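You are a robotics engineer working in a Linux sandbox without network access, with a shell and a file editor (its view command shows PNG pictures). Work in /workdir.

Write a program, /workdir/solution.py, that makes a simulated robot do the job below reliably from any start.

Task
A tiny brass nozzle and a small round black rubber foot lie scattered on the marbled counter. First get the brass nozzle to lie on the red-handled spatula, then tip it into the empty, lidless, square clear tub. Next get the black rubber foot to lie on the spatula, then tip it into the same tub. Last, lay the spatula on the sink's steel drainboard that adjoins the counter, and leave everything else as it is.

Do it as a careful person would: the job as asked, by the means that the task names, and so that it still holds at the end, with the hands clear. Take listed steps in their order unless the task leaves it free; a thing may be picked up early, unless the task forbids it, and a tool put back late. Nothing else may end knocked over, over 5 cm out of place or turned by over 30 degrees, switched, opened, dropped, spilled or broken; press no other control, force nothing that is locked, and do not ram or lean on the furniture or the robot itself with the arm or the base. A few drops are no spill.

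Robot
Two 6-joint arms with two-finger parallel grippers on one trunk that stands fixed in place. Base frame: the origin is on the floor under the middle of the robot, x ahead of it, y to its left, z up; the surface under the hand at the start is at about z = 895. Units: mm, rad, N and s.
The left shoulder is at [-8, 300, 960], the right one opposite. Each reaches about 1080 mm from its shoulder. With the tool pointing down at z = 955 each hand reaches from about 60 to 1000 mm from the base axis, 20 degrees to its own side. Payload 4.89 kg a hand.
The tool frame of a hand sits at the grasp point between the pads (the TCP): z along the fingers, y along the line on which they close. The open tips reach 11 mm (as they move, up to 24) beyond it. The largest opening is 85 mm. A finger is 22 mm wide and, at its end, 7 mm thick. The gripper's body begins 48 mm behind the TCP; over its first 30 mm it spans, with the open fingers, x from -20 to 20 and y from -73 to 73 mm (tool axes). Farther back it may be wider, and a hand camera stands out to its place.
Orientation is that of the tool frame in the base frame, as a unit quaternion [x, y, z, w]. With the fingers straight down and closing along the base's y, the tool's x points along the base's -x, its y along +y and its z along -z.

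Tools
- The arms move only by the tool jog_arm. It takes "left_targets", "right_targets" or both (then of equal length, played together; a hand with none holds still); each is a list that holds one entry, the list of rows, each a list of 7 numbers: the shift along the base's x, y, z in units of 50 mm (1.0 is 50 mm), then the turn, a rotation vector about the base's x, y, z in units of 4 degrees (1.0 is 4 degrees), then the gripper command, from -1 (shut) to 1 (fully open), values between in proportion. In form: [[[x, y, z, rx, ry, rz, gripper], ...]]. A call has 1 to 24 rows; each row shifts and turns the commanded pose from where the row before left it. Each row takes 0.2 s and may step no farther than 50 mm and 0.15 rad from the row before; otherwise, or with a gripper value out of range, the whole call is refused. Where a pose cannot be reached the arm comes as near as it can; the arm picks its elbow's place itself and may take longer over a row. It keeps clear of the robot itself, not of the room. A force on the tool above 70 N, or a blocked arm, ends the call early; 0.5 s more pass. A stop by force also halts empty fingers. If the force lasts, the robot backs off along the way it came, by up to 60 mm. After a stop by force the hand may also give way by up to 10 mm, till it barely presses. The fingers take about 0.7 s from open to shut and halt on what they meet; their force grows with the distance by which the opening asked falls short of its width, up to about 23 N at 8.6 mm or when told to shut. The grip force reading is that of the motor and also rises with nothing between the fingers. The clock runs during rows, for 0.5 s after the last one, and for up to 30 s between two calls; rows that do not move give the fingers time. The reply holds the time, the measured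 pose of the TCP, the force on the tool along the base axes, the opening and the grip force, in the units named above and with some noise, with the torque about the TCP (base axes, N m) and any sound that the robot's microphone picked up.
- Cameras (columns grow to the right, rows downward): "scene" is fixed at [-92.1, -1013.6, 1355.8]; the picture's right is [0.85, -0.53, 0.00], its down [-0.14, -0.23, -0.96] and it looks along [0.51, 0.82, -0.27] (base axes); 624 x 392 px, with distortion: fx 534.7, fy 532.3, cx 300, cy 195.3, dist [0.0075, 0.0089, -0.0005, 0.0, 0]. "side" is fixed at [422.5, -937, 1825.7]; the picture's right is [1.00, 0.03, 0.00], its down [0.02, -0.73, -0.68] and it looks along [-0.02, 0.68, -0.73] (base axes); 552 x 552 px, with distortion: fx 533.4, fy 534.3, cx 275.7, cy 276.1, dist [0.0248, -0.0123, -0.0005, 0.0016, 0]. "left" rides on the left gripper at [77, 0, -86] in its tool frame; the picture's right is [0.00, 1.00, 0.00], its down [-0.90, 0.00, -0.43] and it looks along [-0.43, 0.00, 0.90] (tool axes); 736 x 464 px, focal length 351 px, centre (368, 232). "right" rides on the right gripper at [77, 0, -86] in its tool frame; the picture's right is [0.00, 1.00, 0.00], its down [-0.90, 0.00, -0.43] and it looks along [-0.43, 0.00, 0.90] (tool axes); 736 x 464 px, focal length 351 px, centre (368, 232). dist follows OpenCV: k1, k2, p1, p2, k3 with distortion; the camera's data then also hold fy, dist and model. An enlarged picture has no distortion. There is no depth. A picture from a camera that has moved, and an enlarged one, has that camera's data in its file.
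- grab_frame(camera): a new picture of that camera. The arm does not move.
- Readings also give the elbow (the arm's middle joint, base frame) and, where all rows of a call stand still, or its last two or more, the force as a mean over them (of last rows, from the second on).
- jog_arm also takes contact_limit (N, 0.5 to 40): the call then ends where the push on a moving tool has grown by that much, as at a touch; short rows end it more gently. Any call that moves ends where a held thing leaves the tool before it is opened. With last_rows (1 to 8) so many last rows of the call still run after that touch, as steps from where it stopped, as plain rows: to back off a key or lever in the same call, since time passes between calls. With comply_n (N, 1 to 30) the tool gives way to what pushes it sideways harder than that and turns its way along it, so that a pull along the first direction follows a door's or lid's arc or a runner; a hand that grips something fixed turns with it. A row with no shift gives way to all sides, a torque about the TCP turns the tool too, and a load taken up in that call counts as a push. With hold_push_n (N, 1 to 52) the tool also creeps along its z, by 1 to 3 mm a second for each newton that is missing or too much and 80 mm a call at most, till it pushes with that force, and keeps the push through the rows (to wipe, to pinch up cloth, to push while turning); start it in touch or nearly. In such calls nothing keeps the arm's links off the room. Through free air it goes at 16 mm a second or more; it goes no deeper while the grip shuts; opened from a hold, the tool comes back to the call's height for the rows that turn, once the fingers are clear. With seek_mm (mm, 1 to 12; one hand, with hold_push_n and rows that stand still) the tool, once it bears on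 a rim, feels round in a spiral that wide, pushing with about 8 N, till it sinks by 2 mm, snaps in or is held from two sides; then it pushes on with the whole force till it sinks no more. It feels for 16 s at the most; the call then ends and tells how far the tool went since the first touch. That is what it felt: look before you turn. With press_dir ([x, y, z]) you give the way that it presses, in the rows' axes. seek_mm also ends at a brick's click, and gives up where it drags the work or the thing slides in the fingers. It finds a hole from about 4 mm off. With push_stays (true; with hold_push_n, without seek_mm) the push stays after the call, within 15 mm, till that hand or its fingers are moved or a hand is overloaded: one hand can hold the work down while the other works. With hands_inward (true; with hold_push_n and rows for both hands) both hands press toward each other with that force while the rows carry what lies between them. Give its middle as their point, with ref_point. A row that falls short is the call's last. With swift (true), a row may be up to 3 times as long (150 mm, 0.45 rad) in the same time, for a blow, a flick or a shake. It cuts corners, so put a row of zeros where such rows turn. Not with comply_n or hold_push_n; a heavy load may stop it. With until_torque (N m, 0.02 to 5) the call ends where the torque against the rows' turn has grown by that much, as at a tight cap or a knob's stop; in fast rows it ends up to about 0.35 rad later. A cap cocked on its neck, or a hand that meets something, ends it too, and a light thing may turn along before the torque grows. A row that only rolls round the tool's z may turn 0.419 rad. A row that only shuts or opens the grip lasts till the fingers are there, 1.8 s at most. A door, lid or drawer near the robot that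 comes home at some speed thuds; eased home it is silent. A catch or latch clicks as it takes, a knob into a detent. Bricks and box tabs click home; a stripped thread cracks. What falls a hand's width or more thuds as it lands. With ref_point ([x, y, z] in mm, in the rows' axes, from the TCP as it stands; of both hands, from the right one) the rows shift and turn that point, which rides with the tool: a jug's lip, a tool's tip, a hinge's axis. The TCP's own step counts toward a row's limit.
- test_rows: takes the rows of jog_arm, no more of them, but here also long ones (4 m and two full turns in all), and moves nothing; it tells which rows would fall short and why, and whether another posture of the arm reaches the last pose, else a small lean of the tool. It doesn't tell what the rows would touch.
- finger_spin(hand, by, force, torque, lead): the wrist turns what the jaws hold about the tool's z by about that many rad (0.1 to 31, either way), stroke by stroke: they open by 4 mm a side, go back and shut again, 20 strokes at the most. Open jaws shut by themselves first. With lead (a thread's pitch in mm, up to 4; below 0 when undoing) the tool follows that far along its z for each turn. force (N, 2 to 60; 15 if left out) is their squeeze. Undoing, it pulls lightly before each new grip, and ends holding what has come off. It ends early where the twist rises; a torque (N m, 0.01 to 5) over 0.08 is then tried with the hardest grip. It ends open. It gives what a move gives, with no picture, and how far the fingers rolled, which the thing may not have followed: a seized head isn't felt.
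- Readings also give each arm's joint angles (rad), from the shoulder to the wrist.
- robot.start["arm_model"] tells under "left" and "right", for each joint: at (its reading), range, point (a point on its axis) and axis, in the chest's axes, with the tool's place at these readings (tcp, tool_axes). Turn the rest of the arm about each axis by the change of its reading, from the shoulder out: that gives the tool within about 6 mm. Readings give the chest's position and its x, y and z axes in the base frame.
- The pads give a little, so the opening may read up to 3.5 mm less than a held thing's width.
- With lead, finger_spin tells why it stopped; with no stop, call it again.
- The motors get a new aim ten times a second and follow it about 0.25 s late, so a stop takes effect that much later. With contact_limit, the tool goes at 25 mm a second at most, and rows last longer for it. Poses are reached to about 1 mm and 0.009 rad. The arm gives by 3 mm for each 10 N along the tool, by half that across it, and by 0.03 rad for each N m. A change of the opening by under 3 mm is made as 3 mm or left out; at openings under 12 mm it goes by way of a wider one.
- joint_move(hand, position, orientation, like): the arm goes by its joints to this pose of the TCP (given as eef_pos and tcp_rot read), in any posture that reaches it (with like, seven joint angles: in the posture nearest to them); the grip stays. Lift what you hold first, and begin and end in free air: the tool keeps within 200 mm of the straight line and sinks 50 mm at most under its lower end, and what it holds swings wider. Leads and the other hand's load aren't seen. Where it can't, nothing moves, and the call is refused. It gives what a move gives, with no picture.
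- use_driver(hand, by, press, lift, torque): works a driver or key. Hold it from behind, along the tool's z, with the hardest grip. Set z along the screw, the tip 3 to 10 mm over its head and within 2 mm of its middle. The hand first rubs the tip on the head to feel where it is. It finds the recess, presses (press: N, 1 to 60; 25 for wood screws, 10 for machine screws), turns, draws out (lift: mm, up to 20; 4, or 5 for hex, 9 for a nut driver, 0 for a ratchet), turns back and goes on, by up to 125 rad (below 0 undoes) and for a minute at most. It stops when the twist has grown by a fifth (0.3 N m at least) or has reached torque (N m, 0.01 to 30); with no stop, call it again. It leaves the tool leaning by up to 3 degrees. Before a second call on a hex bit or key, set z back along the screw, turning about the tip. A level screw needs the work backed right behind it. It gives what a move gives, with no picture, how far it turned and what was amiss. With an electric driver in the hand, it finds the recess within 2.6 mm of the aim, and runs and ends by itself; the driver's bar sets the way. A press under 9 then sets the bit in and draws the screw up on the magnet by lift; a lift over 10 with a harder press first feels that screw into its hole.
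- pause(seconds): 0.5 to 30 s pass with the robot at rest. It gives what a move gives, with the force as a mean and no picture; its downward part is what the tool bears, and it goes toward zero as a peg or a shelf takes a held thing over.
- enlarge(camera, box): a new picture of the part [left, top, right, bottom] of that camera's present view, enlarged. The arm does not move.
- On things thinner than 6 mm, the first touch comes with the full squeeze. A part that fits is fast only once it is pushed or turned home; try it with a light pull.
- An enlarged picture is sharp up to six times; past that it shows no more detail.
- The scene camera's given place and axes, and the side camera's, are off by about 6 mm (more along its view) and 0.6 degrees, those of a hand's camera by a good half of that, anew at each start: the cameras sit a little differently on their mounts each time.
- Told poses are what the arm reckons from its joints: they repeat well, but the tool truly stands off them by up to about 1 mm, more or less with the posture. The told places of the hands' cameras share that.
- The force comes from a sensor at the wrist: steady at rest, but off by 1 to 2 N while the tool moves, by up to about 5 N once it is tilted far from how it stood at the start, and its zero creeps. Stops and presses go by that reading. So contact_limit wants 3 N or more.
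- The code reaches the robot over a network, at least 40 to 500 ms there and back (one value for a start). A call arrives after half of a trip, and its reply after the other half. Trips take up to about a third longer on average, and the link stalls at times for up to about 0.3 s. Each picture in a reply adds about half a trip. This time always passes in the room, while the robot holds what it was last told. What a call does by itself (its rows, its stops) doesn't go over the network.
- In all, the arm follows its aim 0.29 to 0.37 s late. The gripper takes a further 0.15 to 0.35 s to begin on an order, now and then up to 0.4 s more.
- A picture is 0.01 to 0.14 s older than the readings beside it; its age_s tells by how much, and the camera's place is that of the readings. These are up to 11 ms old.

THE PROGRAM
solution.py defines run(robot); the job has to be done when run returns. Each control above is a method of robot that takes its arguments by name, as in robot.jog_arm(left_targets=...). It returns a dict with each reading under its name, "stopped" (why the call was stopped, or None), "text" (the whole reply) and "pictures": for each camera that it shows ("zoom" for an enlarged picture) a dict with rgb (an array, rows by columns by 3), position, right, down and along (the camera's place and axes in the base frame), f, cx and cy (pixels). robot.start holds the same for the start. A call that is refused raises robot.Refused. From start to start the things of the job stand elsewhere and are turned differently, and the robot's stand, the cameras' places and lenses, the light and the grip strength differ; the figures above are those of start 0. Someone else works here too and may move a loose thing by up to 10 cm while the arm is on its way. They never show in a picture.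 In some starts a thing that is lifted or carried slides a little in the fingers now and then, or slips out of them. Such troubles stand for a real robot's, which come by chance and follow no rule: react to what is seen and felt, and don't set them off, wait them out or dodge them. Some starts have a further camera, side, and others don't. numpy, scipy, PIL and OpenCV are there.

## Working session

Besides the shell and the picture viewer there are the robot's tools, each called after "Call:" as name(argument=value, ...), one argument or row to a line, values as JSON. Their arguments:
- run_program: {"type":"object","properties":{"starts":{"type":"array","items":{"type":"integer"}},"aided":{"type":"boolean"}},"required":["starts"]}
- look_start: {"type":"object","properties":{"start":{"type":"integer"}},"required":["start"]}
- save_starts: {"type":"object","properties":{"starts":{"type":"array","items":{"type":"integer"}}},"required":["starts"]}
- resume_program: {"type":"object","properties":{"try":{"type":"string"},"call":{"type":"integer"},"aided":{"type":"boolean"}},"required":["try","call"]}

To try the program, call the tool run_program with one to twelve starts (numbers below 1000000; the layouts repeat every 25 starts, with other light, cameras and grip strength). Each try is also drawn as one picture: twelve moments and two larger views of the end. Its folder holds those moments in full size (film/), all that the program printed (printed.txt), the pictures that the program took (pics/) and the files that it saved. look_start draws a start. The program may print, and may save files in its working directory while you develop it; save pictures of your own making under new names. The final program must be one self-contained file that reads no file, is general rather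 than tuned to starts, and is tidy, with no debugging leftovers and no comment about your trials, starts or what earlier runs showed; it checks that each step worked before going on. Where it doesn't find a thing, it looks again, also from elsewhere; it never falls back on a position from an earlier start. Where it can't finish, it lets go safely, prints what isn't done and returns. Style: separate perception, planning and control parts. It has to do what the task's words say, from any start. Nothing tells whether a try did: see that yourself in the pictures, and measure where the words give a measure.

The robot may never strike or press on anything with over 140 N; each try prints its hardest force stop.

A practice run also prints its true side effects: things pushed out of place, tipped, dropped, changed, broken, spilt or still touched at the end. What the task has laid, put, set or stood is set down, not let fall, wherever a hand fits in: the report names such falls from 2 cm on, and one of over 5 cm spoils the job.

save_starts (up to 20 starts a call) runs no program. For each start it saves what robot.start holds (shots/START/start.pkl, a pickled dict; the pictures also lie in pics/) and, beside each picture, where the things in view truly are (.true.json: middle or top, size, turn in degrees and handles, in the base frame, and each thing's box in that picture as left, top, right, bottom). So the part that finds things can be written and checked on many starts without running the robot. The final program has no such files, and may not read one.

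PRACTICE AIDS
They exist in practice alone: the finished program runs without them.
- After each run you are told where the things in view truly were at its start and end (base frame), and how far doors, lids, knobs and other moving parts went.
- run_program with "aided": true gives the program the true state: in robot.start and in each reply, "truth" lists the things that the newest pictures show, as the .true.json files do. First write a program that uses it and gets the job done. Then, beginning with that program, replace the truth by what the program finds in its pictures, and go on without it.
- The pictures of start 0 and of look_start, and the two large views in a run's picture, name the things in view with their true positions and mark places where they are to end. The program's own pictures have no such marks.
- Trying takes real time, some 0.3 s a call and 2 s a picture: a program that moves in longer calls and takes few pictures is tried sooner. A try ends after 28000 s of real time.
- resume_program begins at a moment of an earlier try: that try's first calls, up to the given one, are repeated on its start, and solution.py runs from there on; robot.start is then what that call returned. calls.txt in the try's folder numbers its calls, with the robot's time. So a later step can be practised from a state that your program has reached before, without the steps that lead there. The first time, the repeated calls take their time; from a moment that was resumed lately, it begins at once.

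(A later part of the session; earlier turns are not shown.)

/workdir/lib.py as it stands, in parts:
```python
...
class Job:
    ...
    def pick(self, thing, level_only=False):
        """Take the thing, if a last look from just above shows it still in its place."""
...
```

```bash
cd /workdir && md5sum solution.py runs/030_start1322/solution.py runs/026_start724/solution.py && cat > tmp/judge2.py <<'EOF'
import numpy as np
R={1036:((758,-371,907),(753,-283,906),(741,-325,112),(540,253,876,0),(530,392)),
1062:((677,-327,907),(720,-258,906),(695,-300,-148),(539,298,876,0),(530,442)),
1088:((656,-176,910),(612,-124,906),(613,-171,-56),(537,303,876,0),(530,442)),
1114:((665,-447,907),(598,-471,906),(647,-483,28),(539,299,876,0),(530,442)),
1140:((487,-567,907),(437,-532,910),(490,-524,-12),(533,296,876,0),(530,442)),
1166:((482,-276,907),(489,-330,912),(470,-280,-75),(535,307,876,20),(530,442)),
1192:((725,-294,910),(699,-294,906),(707,-324,-8),(510,316,876,120),(530,392)),
1218:((700,-21,907),(757,-34,906),(734,-63,94),(490,356,876,20),(530,492)),
1244:((620,-305,907),(579,-302,910),(578,-303,-63),(538,314,876,20),(530,442)),
1270:((681,-367,907),(693,-324,906),(691,-342,-165),(538,253,876,0),(530,392)),
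1296:((533,-452,907),(497,-454,906),(486,-480,-16),(504,349,876,40),(530,442)),
1322:((733,-346,907),(707,-342,906),(706,-329,91),(558,293,876,0),(530,442))}
def rot(a):
    a=np.radians(a);return np.array([[np.cos(a),-np.sin(a)],[np.sin(a),np.cos(a)]])
for s,(n,f,t,sp,b) in R.items():
    own=[(np.array(p[:2])-t[:2])@rot(t[2]) for p in (n,f)]
    c=np.array([[x,y] for x in(-125,125) for y in(-26,26)])@rot(sp[3]).T+sp[:2]
    m=(np.array([210,252.5])-np.abs(c-b)).min()
    print(s,'nozzle',own[0].round(),n[2],'| foot',own[1].round(),f[2],'| inside floor',all((np.abs(o)<[63,53]).all() for o in own),'| spatula margin %.0f'%m)
EOF
python3 tmp/judge2.py; echo; for d in runs/026_* runs/030_*; do echo "$d slips=$(grep -c slipped $d/printed.txt) moved=$(grep -c 'not where' $d/printed.txt) tips=$(grep -c pause $d/calls.txt)"; done; cat runs/026_*/printed.txt runs/030_*/printed.txt | sort | uniq -c
```

```text
7a18e581318870f6f684678d56cc1d1c  solution.py
7a18e581318870f6f684678d56cc1d1c  runs/030_start1322/solution.py
7a18e581318870f6f684678d56cc1d1c  runs/026_start724/solution.py
1036 nozzle [-49.   1.] 907 | foot [ 34. -27.] 906 | inside floor True | spatula margin 75
1062 nozzle [30. 13.] 907 | foot [-43. -22.] 906 | inside floor True | spatula margin 76
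1088 nozzle [28. 33.] 910 | foot [-40.  25.] 906 | inside floor True | spatula margin 78
1114 nozzle [33. 23.] 907 | foot [-38.  34.] 906 | inside floor True | spatula margin 76
1140 nozzle [  6. -43.] 907 | foot [-50. -19.] 910 | inside floor True | spatula margin 80
1166 nozzle [-1. 13.] 907 | foot [53.  5.] 912 | inside floor True | spatula margin 50
1192 nozzle [14. 32.] 910 | foot [-12.  29.] 906 | inside floor True | spatula margin 55
1218 nozzle [44. 31.] 907 | foot [ 27. -25.] 906 | inside floor True | spatula margin 44
1244 nozzle [21. 37.] 907 | foot [-0.  1.] 910 | inside floor True | spatula margin 57
1270 nozzle [16. 22.] 907 | foot [ -7. -17.] 906 | inside floor True | spatula margin 77
1296 nozzle [37. 40.] 907 | foot [ 3. 28.] 906 | inside floor True | spatula margin 59
1322 nozzle [-17. -27.] 907 | foot [-13.  -1.] 906 | inside floor True | spatula margin 57

runs/026_start1010 slips=1 moved=0 tips=2
runs/026_start724 slips=1 moved=0 tips=2
runs/026_start750 slips=0 moved=0 tips=2
runs/026_start776 slips=0 moved=0 tips=2
runs/026_start802 slips=0 moved=1 tips=2
runs/026_start828 slips=0 moved=0 tips=2
runs/026_start854 slips=3 moved=0 tips=2
runs/026_start880 slips=1 moved=0 tips=2
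runs/026_start906 slips=1 moved=0 tips=2
runs/026_start932 slips=0 moved=0 tips=2
runs/026_start958 slips=0 moved=1 tips=2
runs/026_start984 slips=1 moved=1 tips=2
runs/030_start1036 slips=1 moved=0 tips=2
runs/030_start1062 slips=0 moved=0 tips=2
runs/030_start1088 slips=0 moved=1 tips=2
runs/030_start1114 slips=0 moved=0 tips=2
runs/030_start1140 slips=5 moved=0 tips=2
runs/030_start1166 slips=1 moved=0 tips=2
runs/030_start1192 slips=0 moved=0 tips=2
runs/030_start1218 slips=0 moved=0 tips=2
runs/030_start1244 slips=0 moved=0 tips=2
runs/030_start1270 slips=0 moved=0 tips=2
runs/030_start1296 slips=0 moved=1 tips=2
runs/030_start1322 slips=1 moved=0 tips=2
     24 Both parts are in the tub and the spatula lies on the drainboard.
     16 Looking again: something slipped out of the fingers.
      1 Looking again: the brass nozzle is not where it was.
      4 Looking again: the spatula is not where it was.
```

View /workdir/runs/030_start1140/film.png

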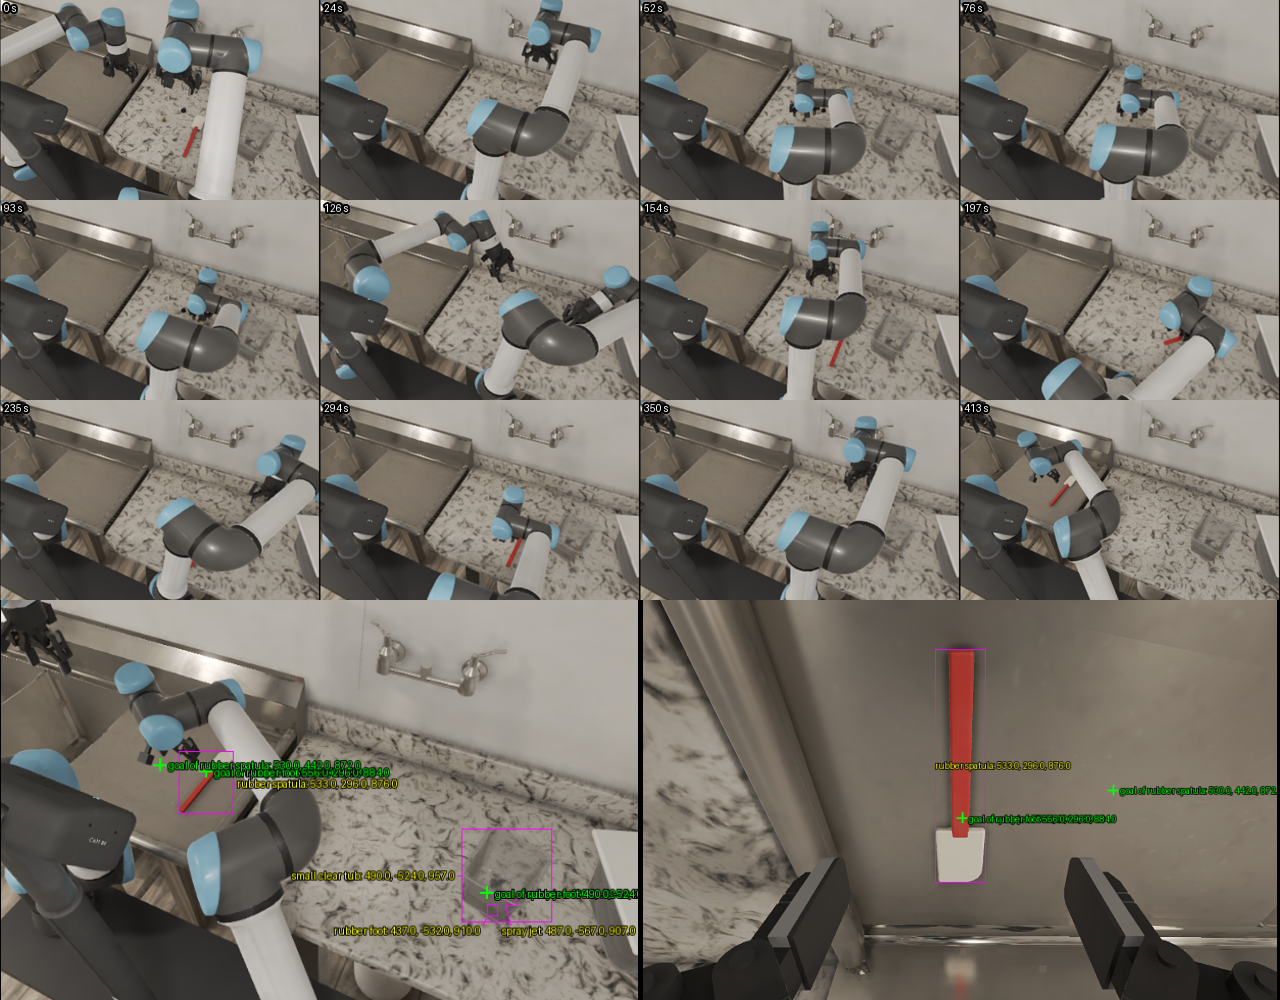

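```bash
cd /workdir && cat > tmp/zooms.py <<'EOF'
import glob, os, cv2, numpy as np
for run in ('026','030'):
    tiles=[]
    for d in sorted(glob.glob(f'runs/{run}_*'), key=lambda d:int(d.split('start')[1])):
        zs=sorted(glob.glob(d+'/pics/*_zoom.png'))
        calls=[l.split()[3] for l in open(d+'/calls.txt')]
        k=-1; pick=[]
        for c in calls:
            if c=='enlarge': k+=1
            if c=='pause': pick.append(k)
        for j,k in enumerate(pick):
            im=cv2.imread(zs[k]); h,w=im.shape[:2]
            im=im[int(.05*h):int(.8*h), int(.2*w):int(.8*w)]
            im=cv2.resize(im,(300,260),interpolation=cv2.INTER_AREA)
            cv2.putText(im,f"{d.split('start')[1]} tip {j+1}",(4,16),0,0.55,(255,0,0),2); tiles.append(im)
    cv2.imwrite(f'tmp/zooms_{run}.png',np.vstack([np.hstack(tiles[i:i+6]) for i in range(0,len(tiles),6)]))
EOF
python3 tmp/zooms.py
```

```text
(no output)
```

View /workdir/tmp/zooms_026.png

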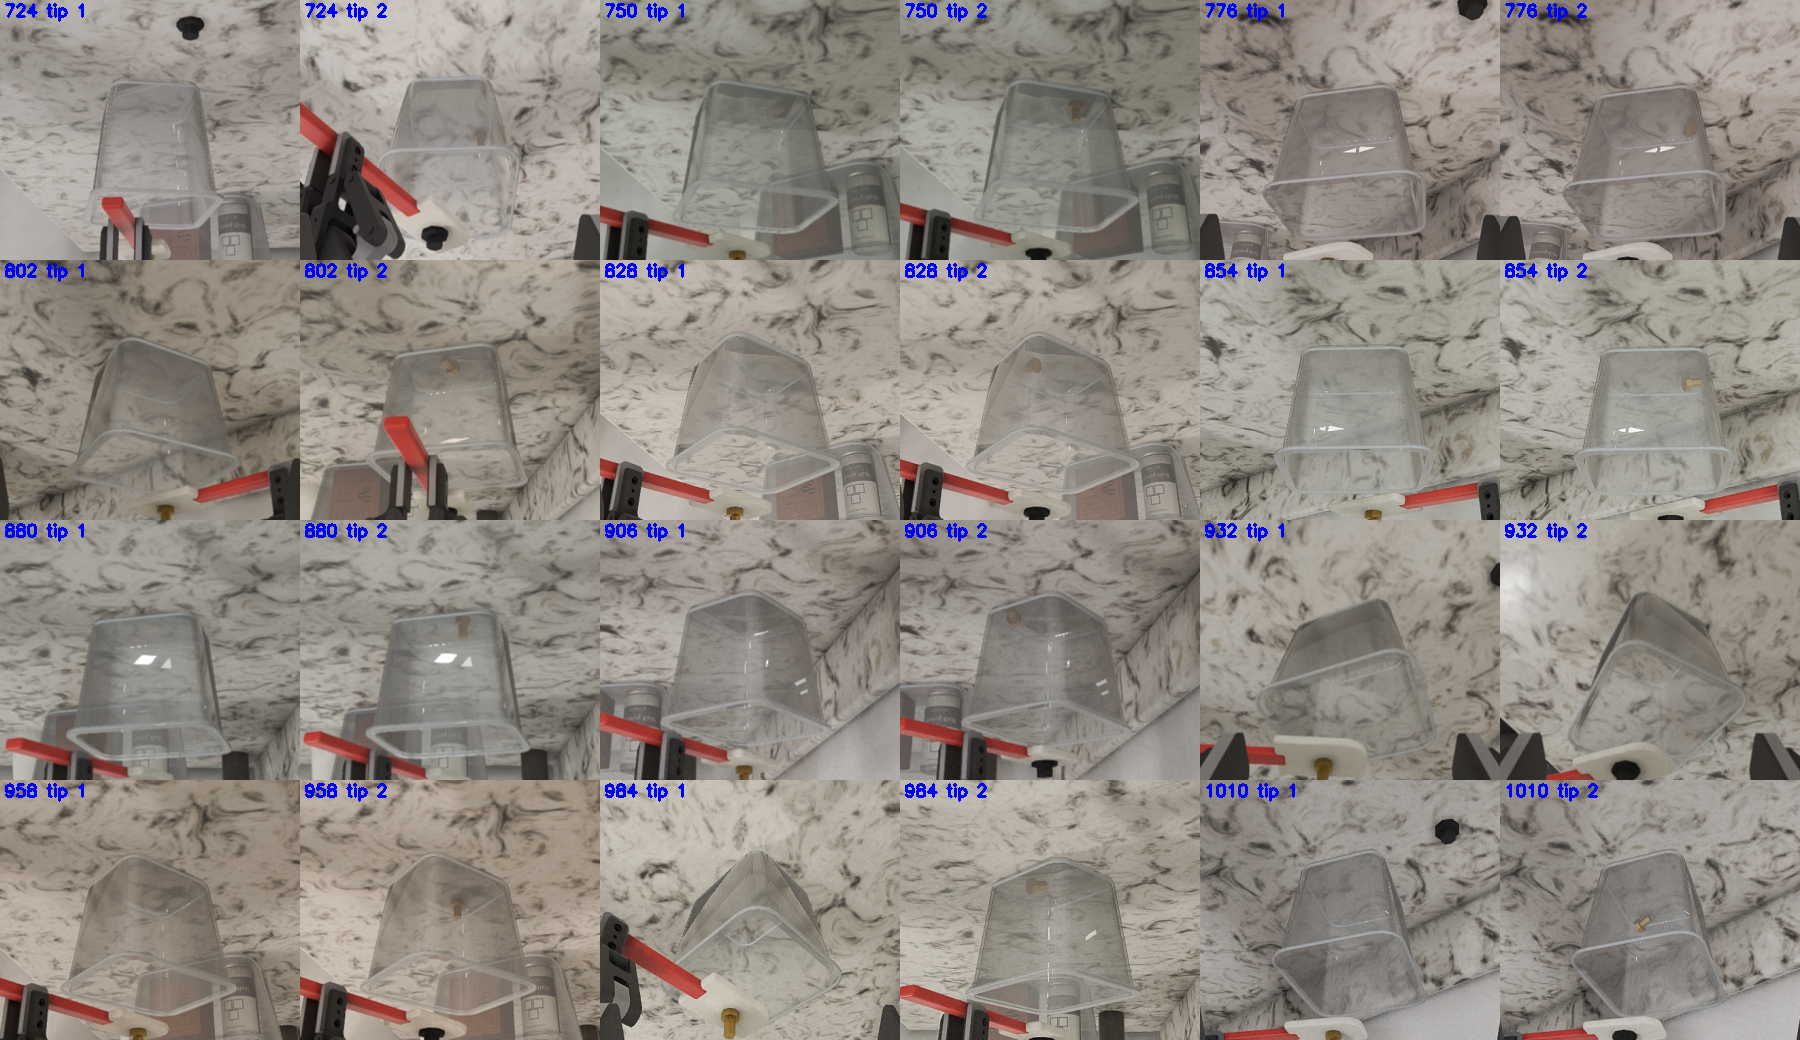

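View /workdir/tmp/zooms_030.png

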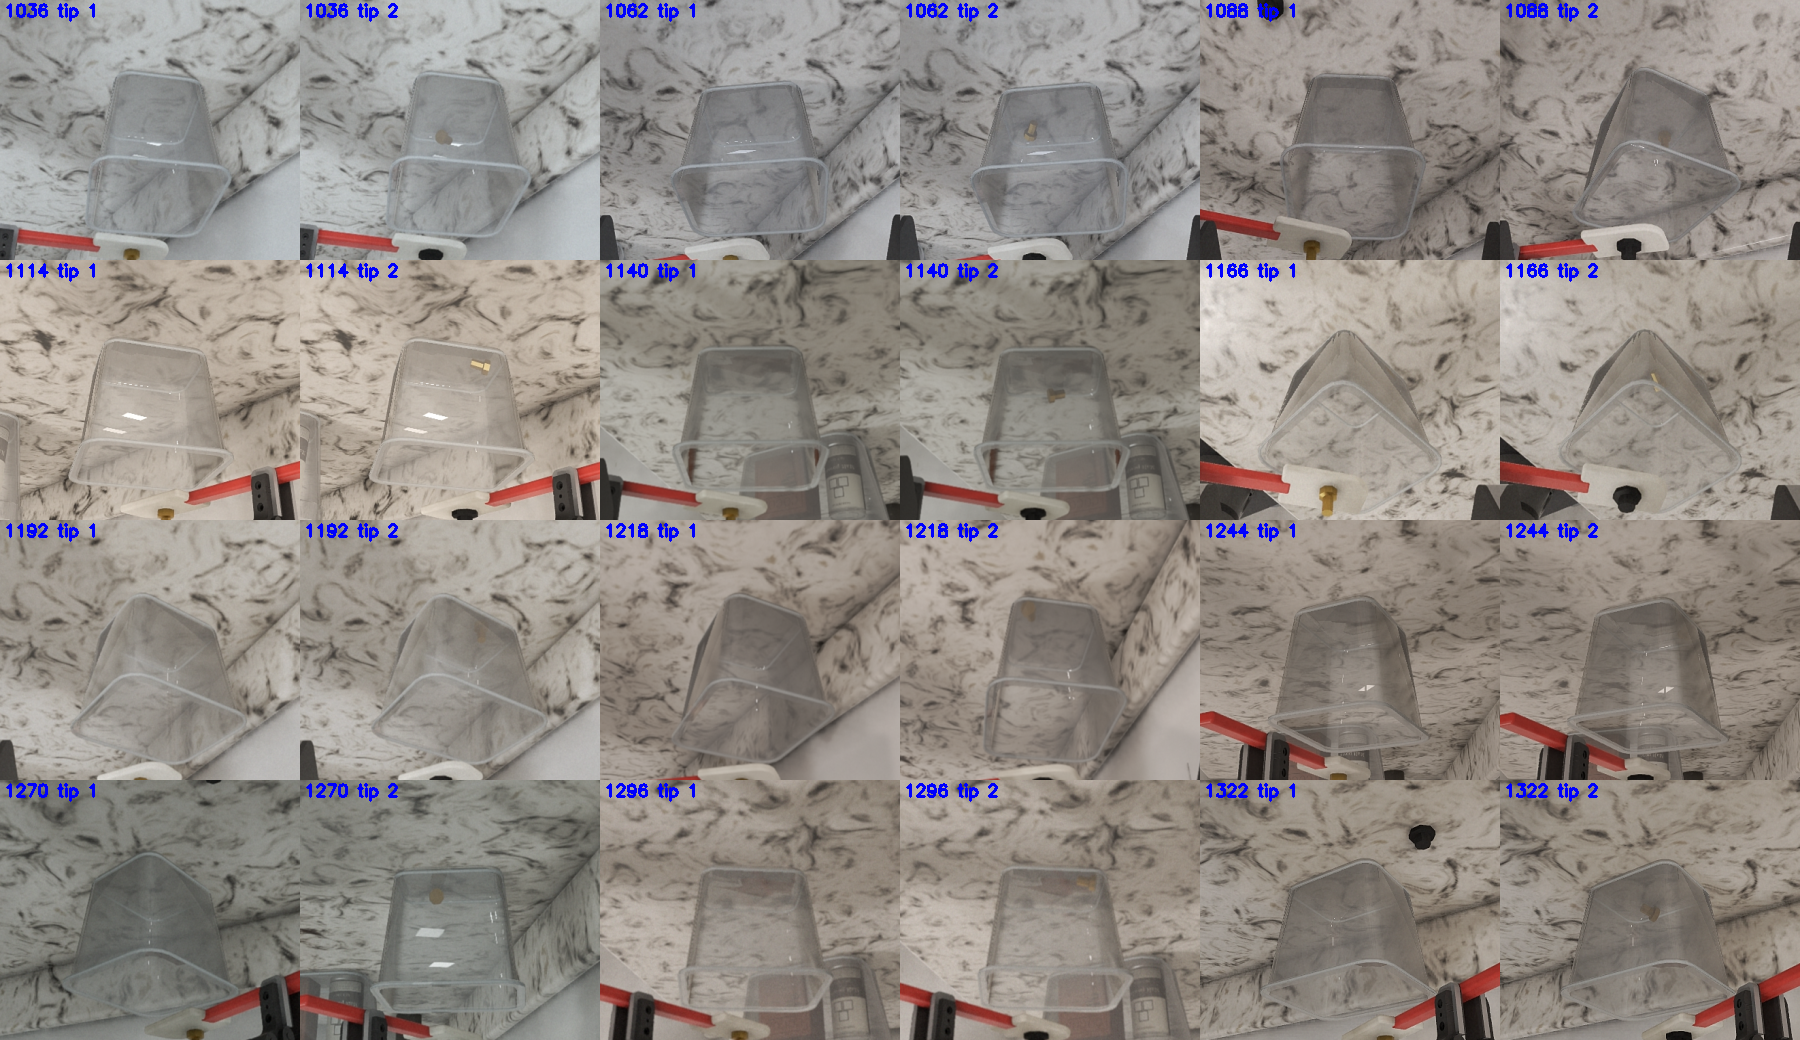

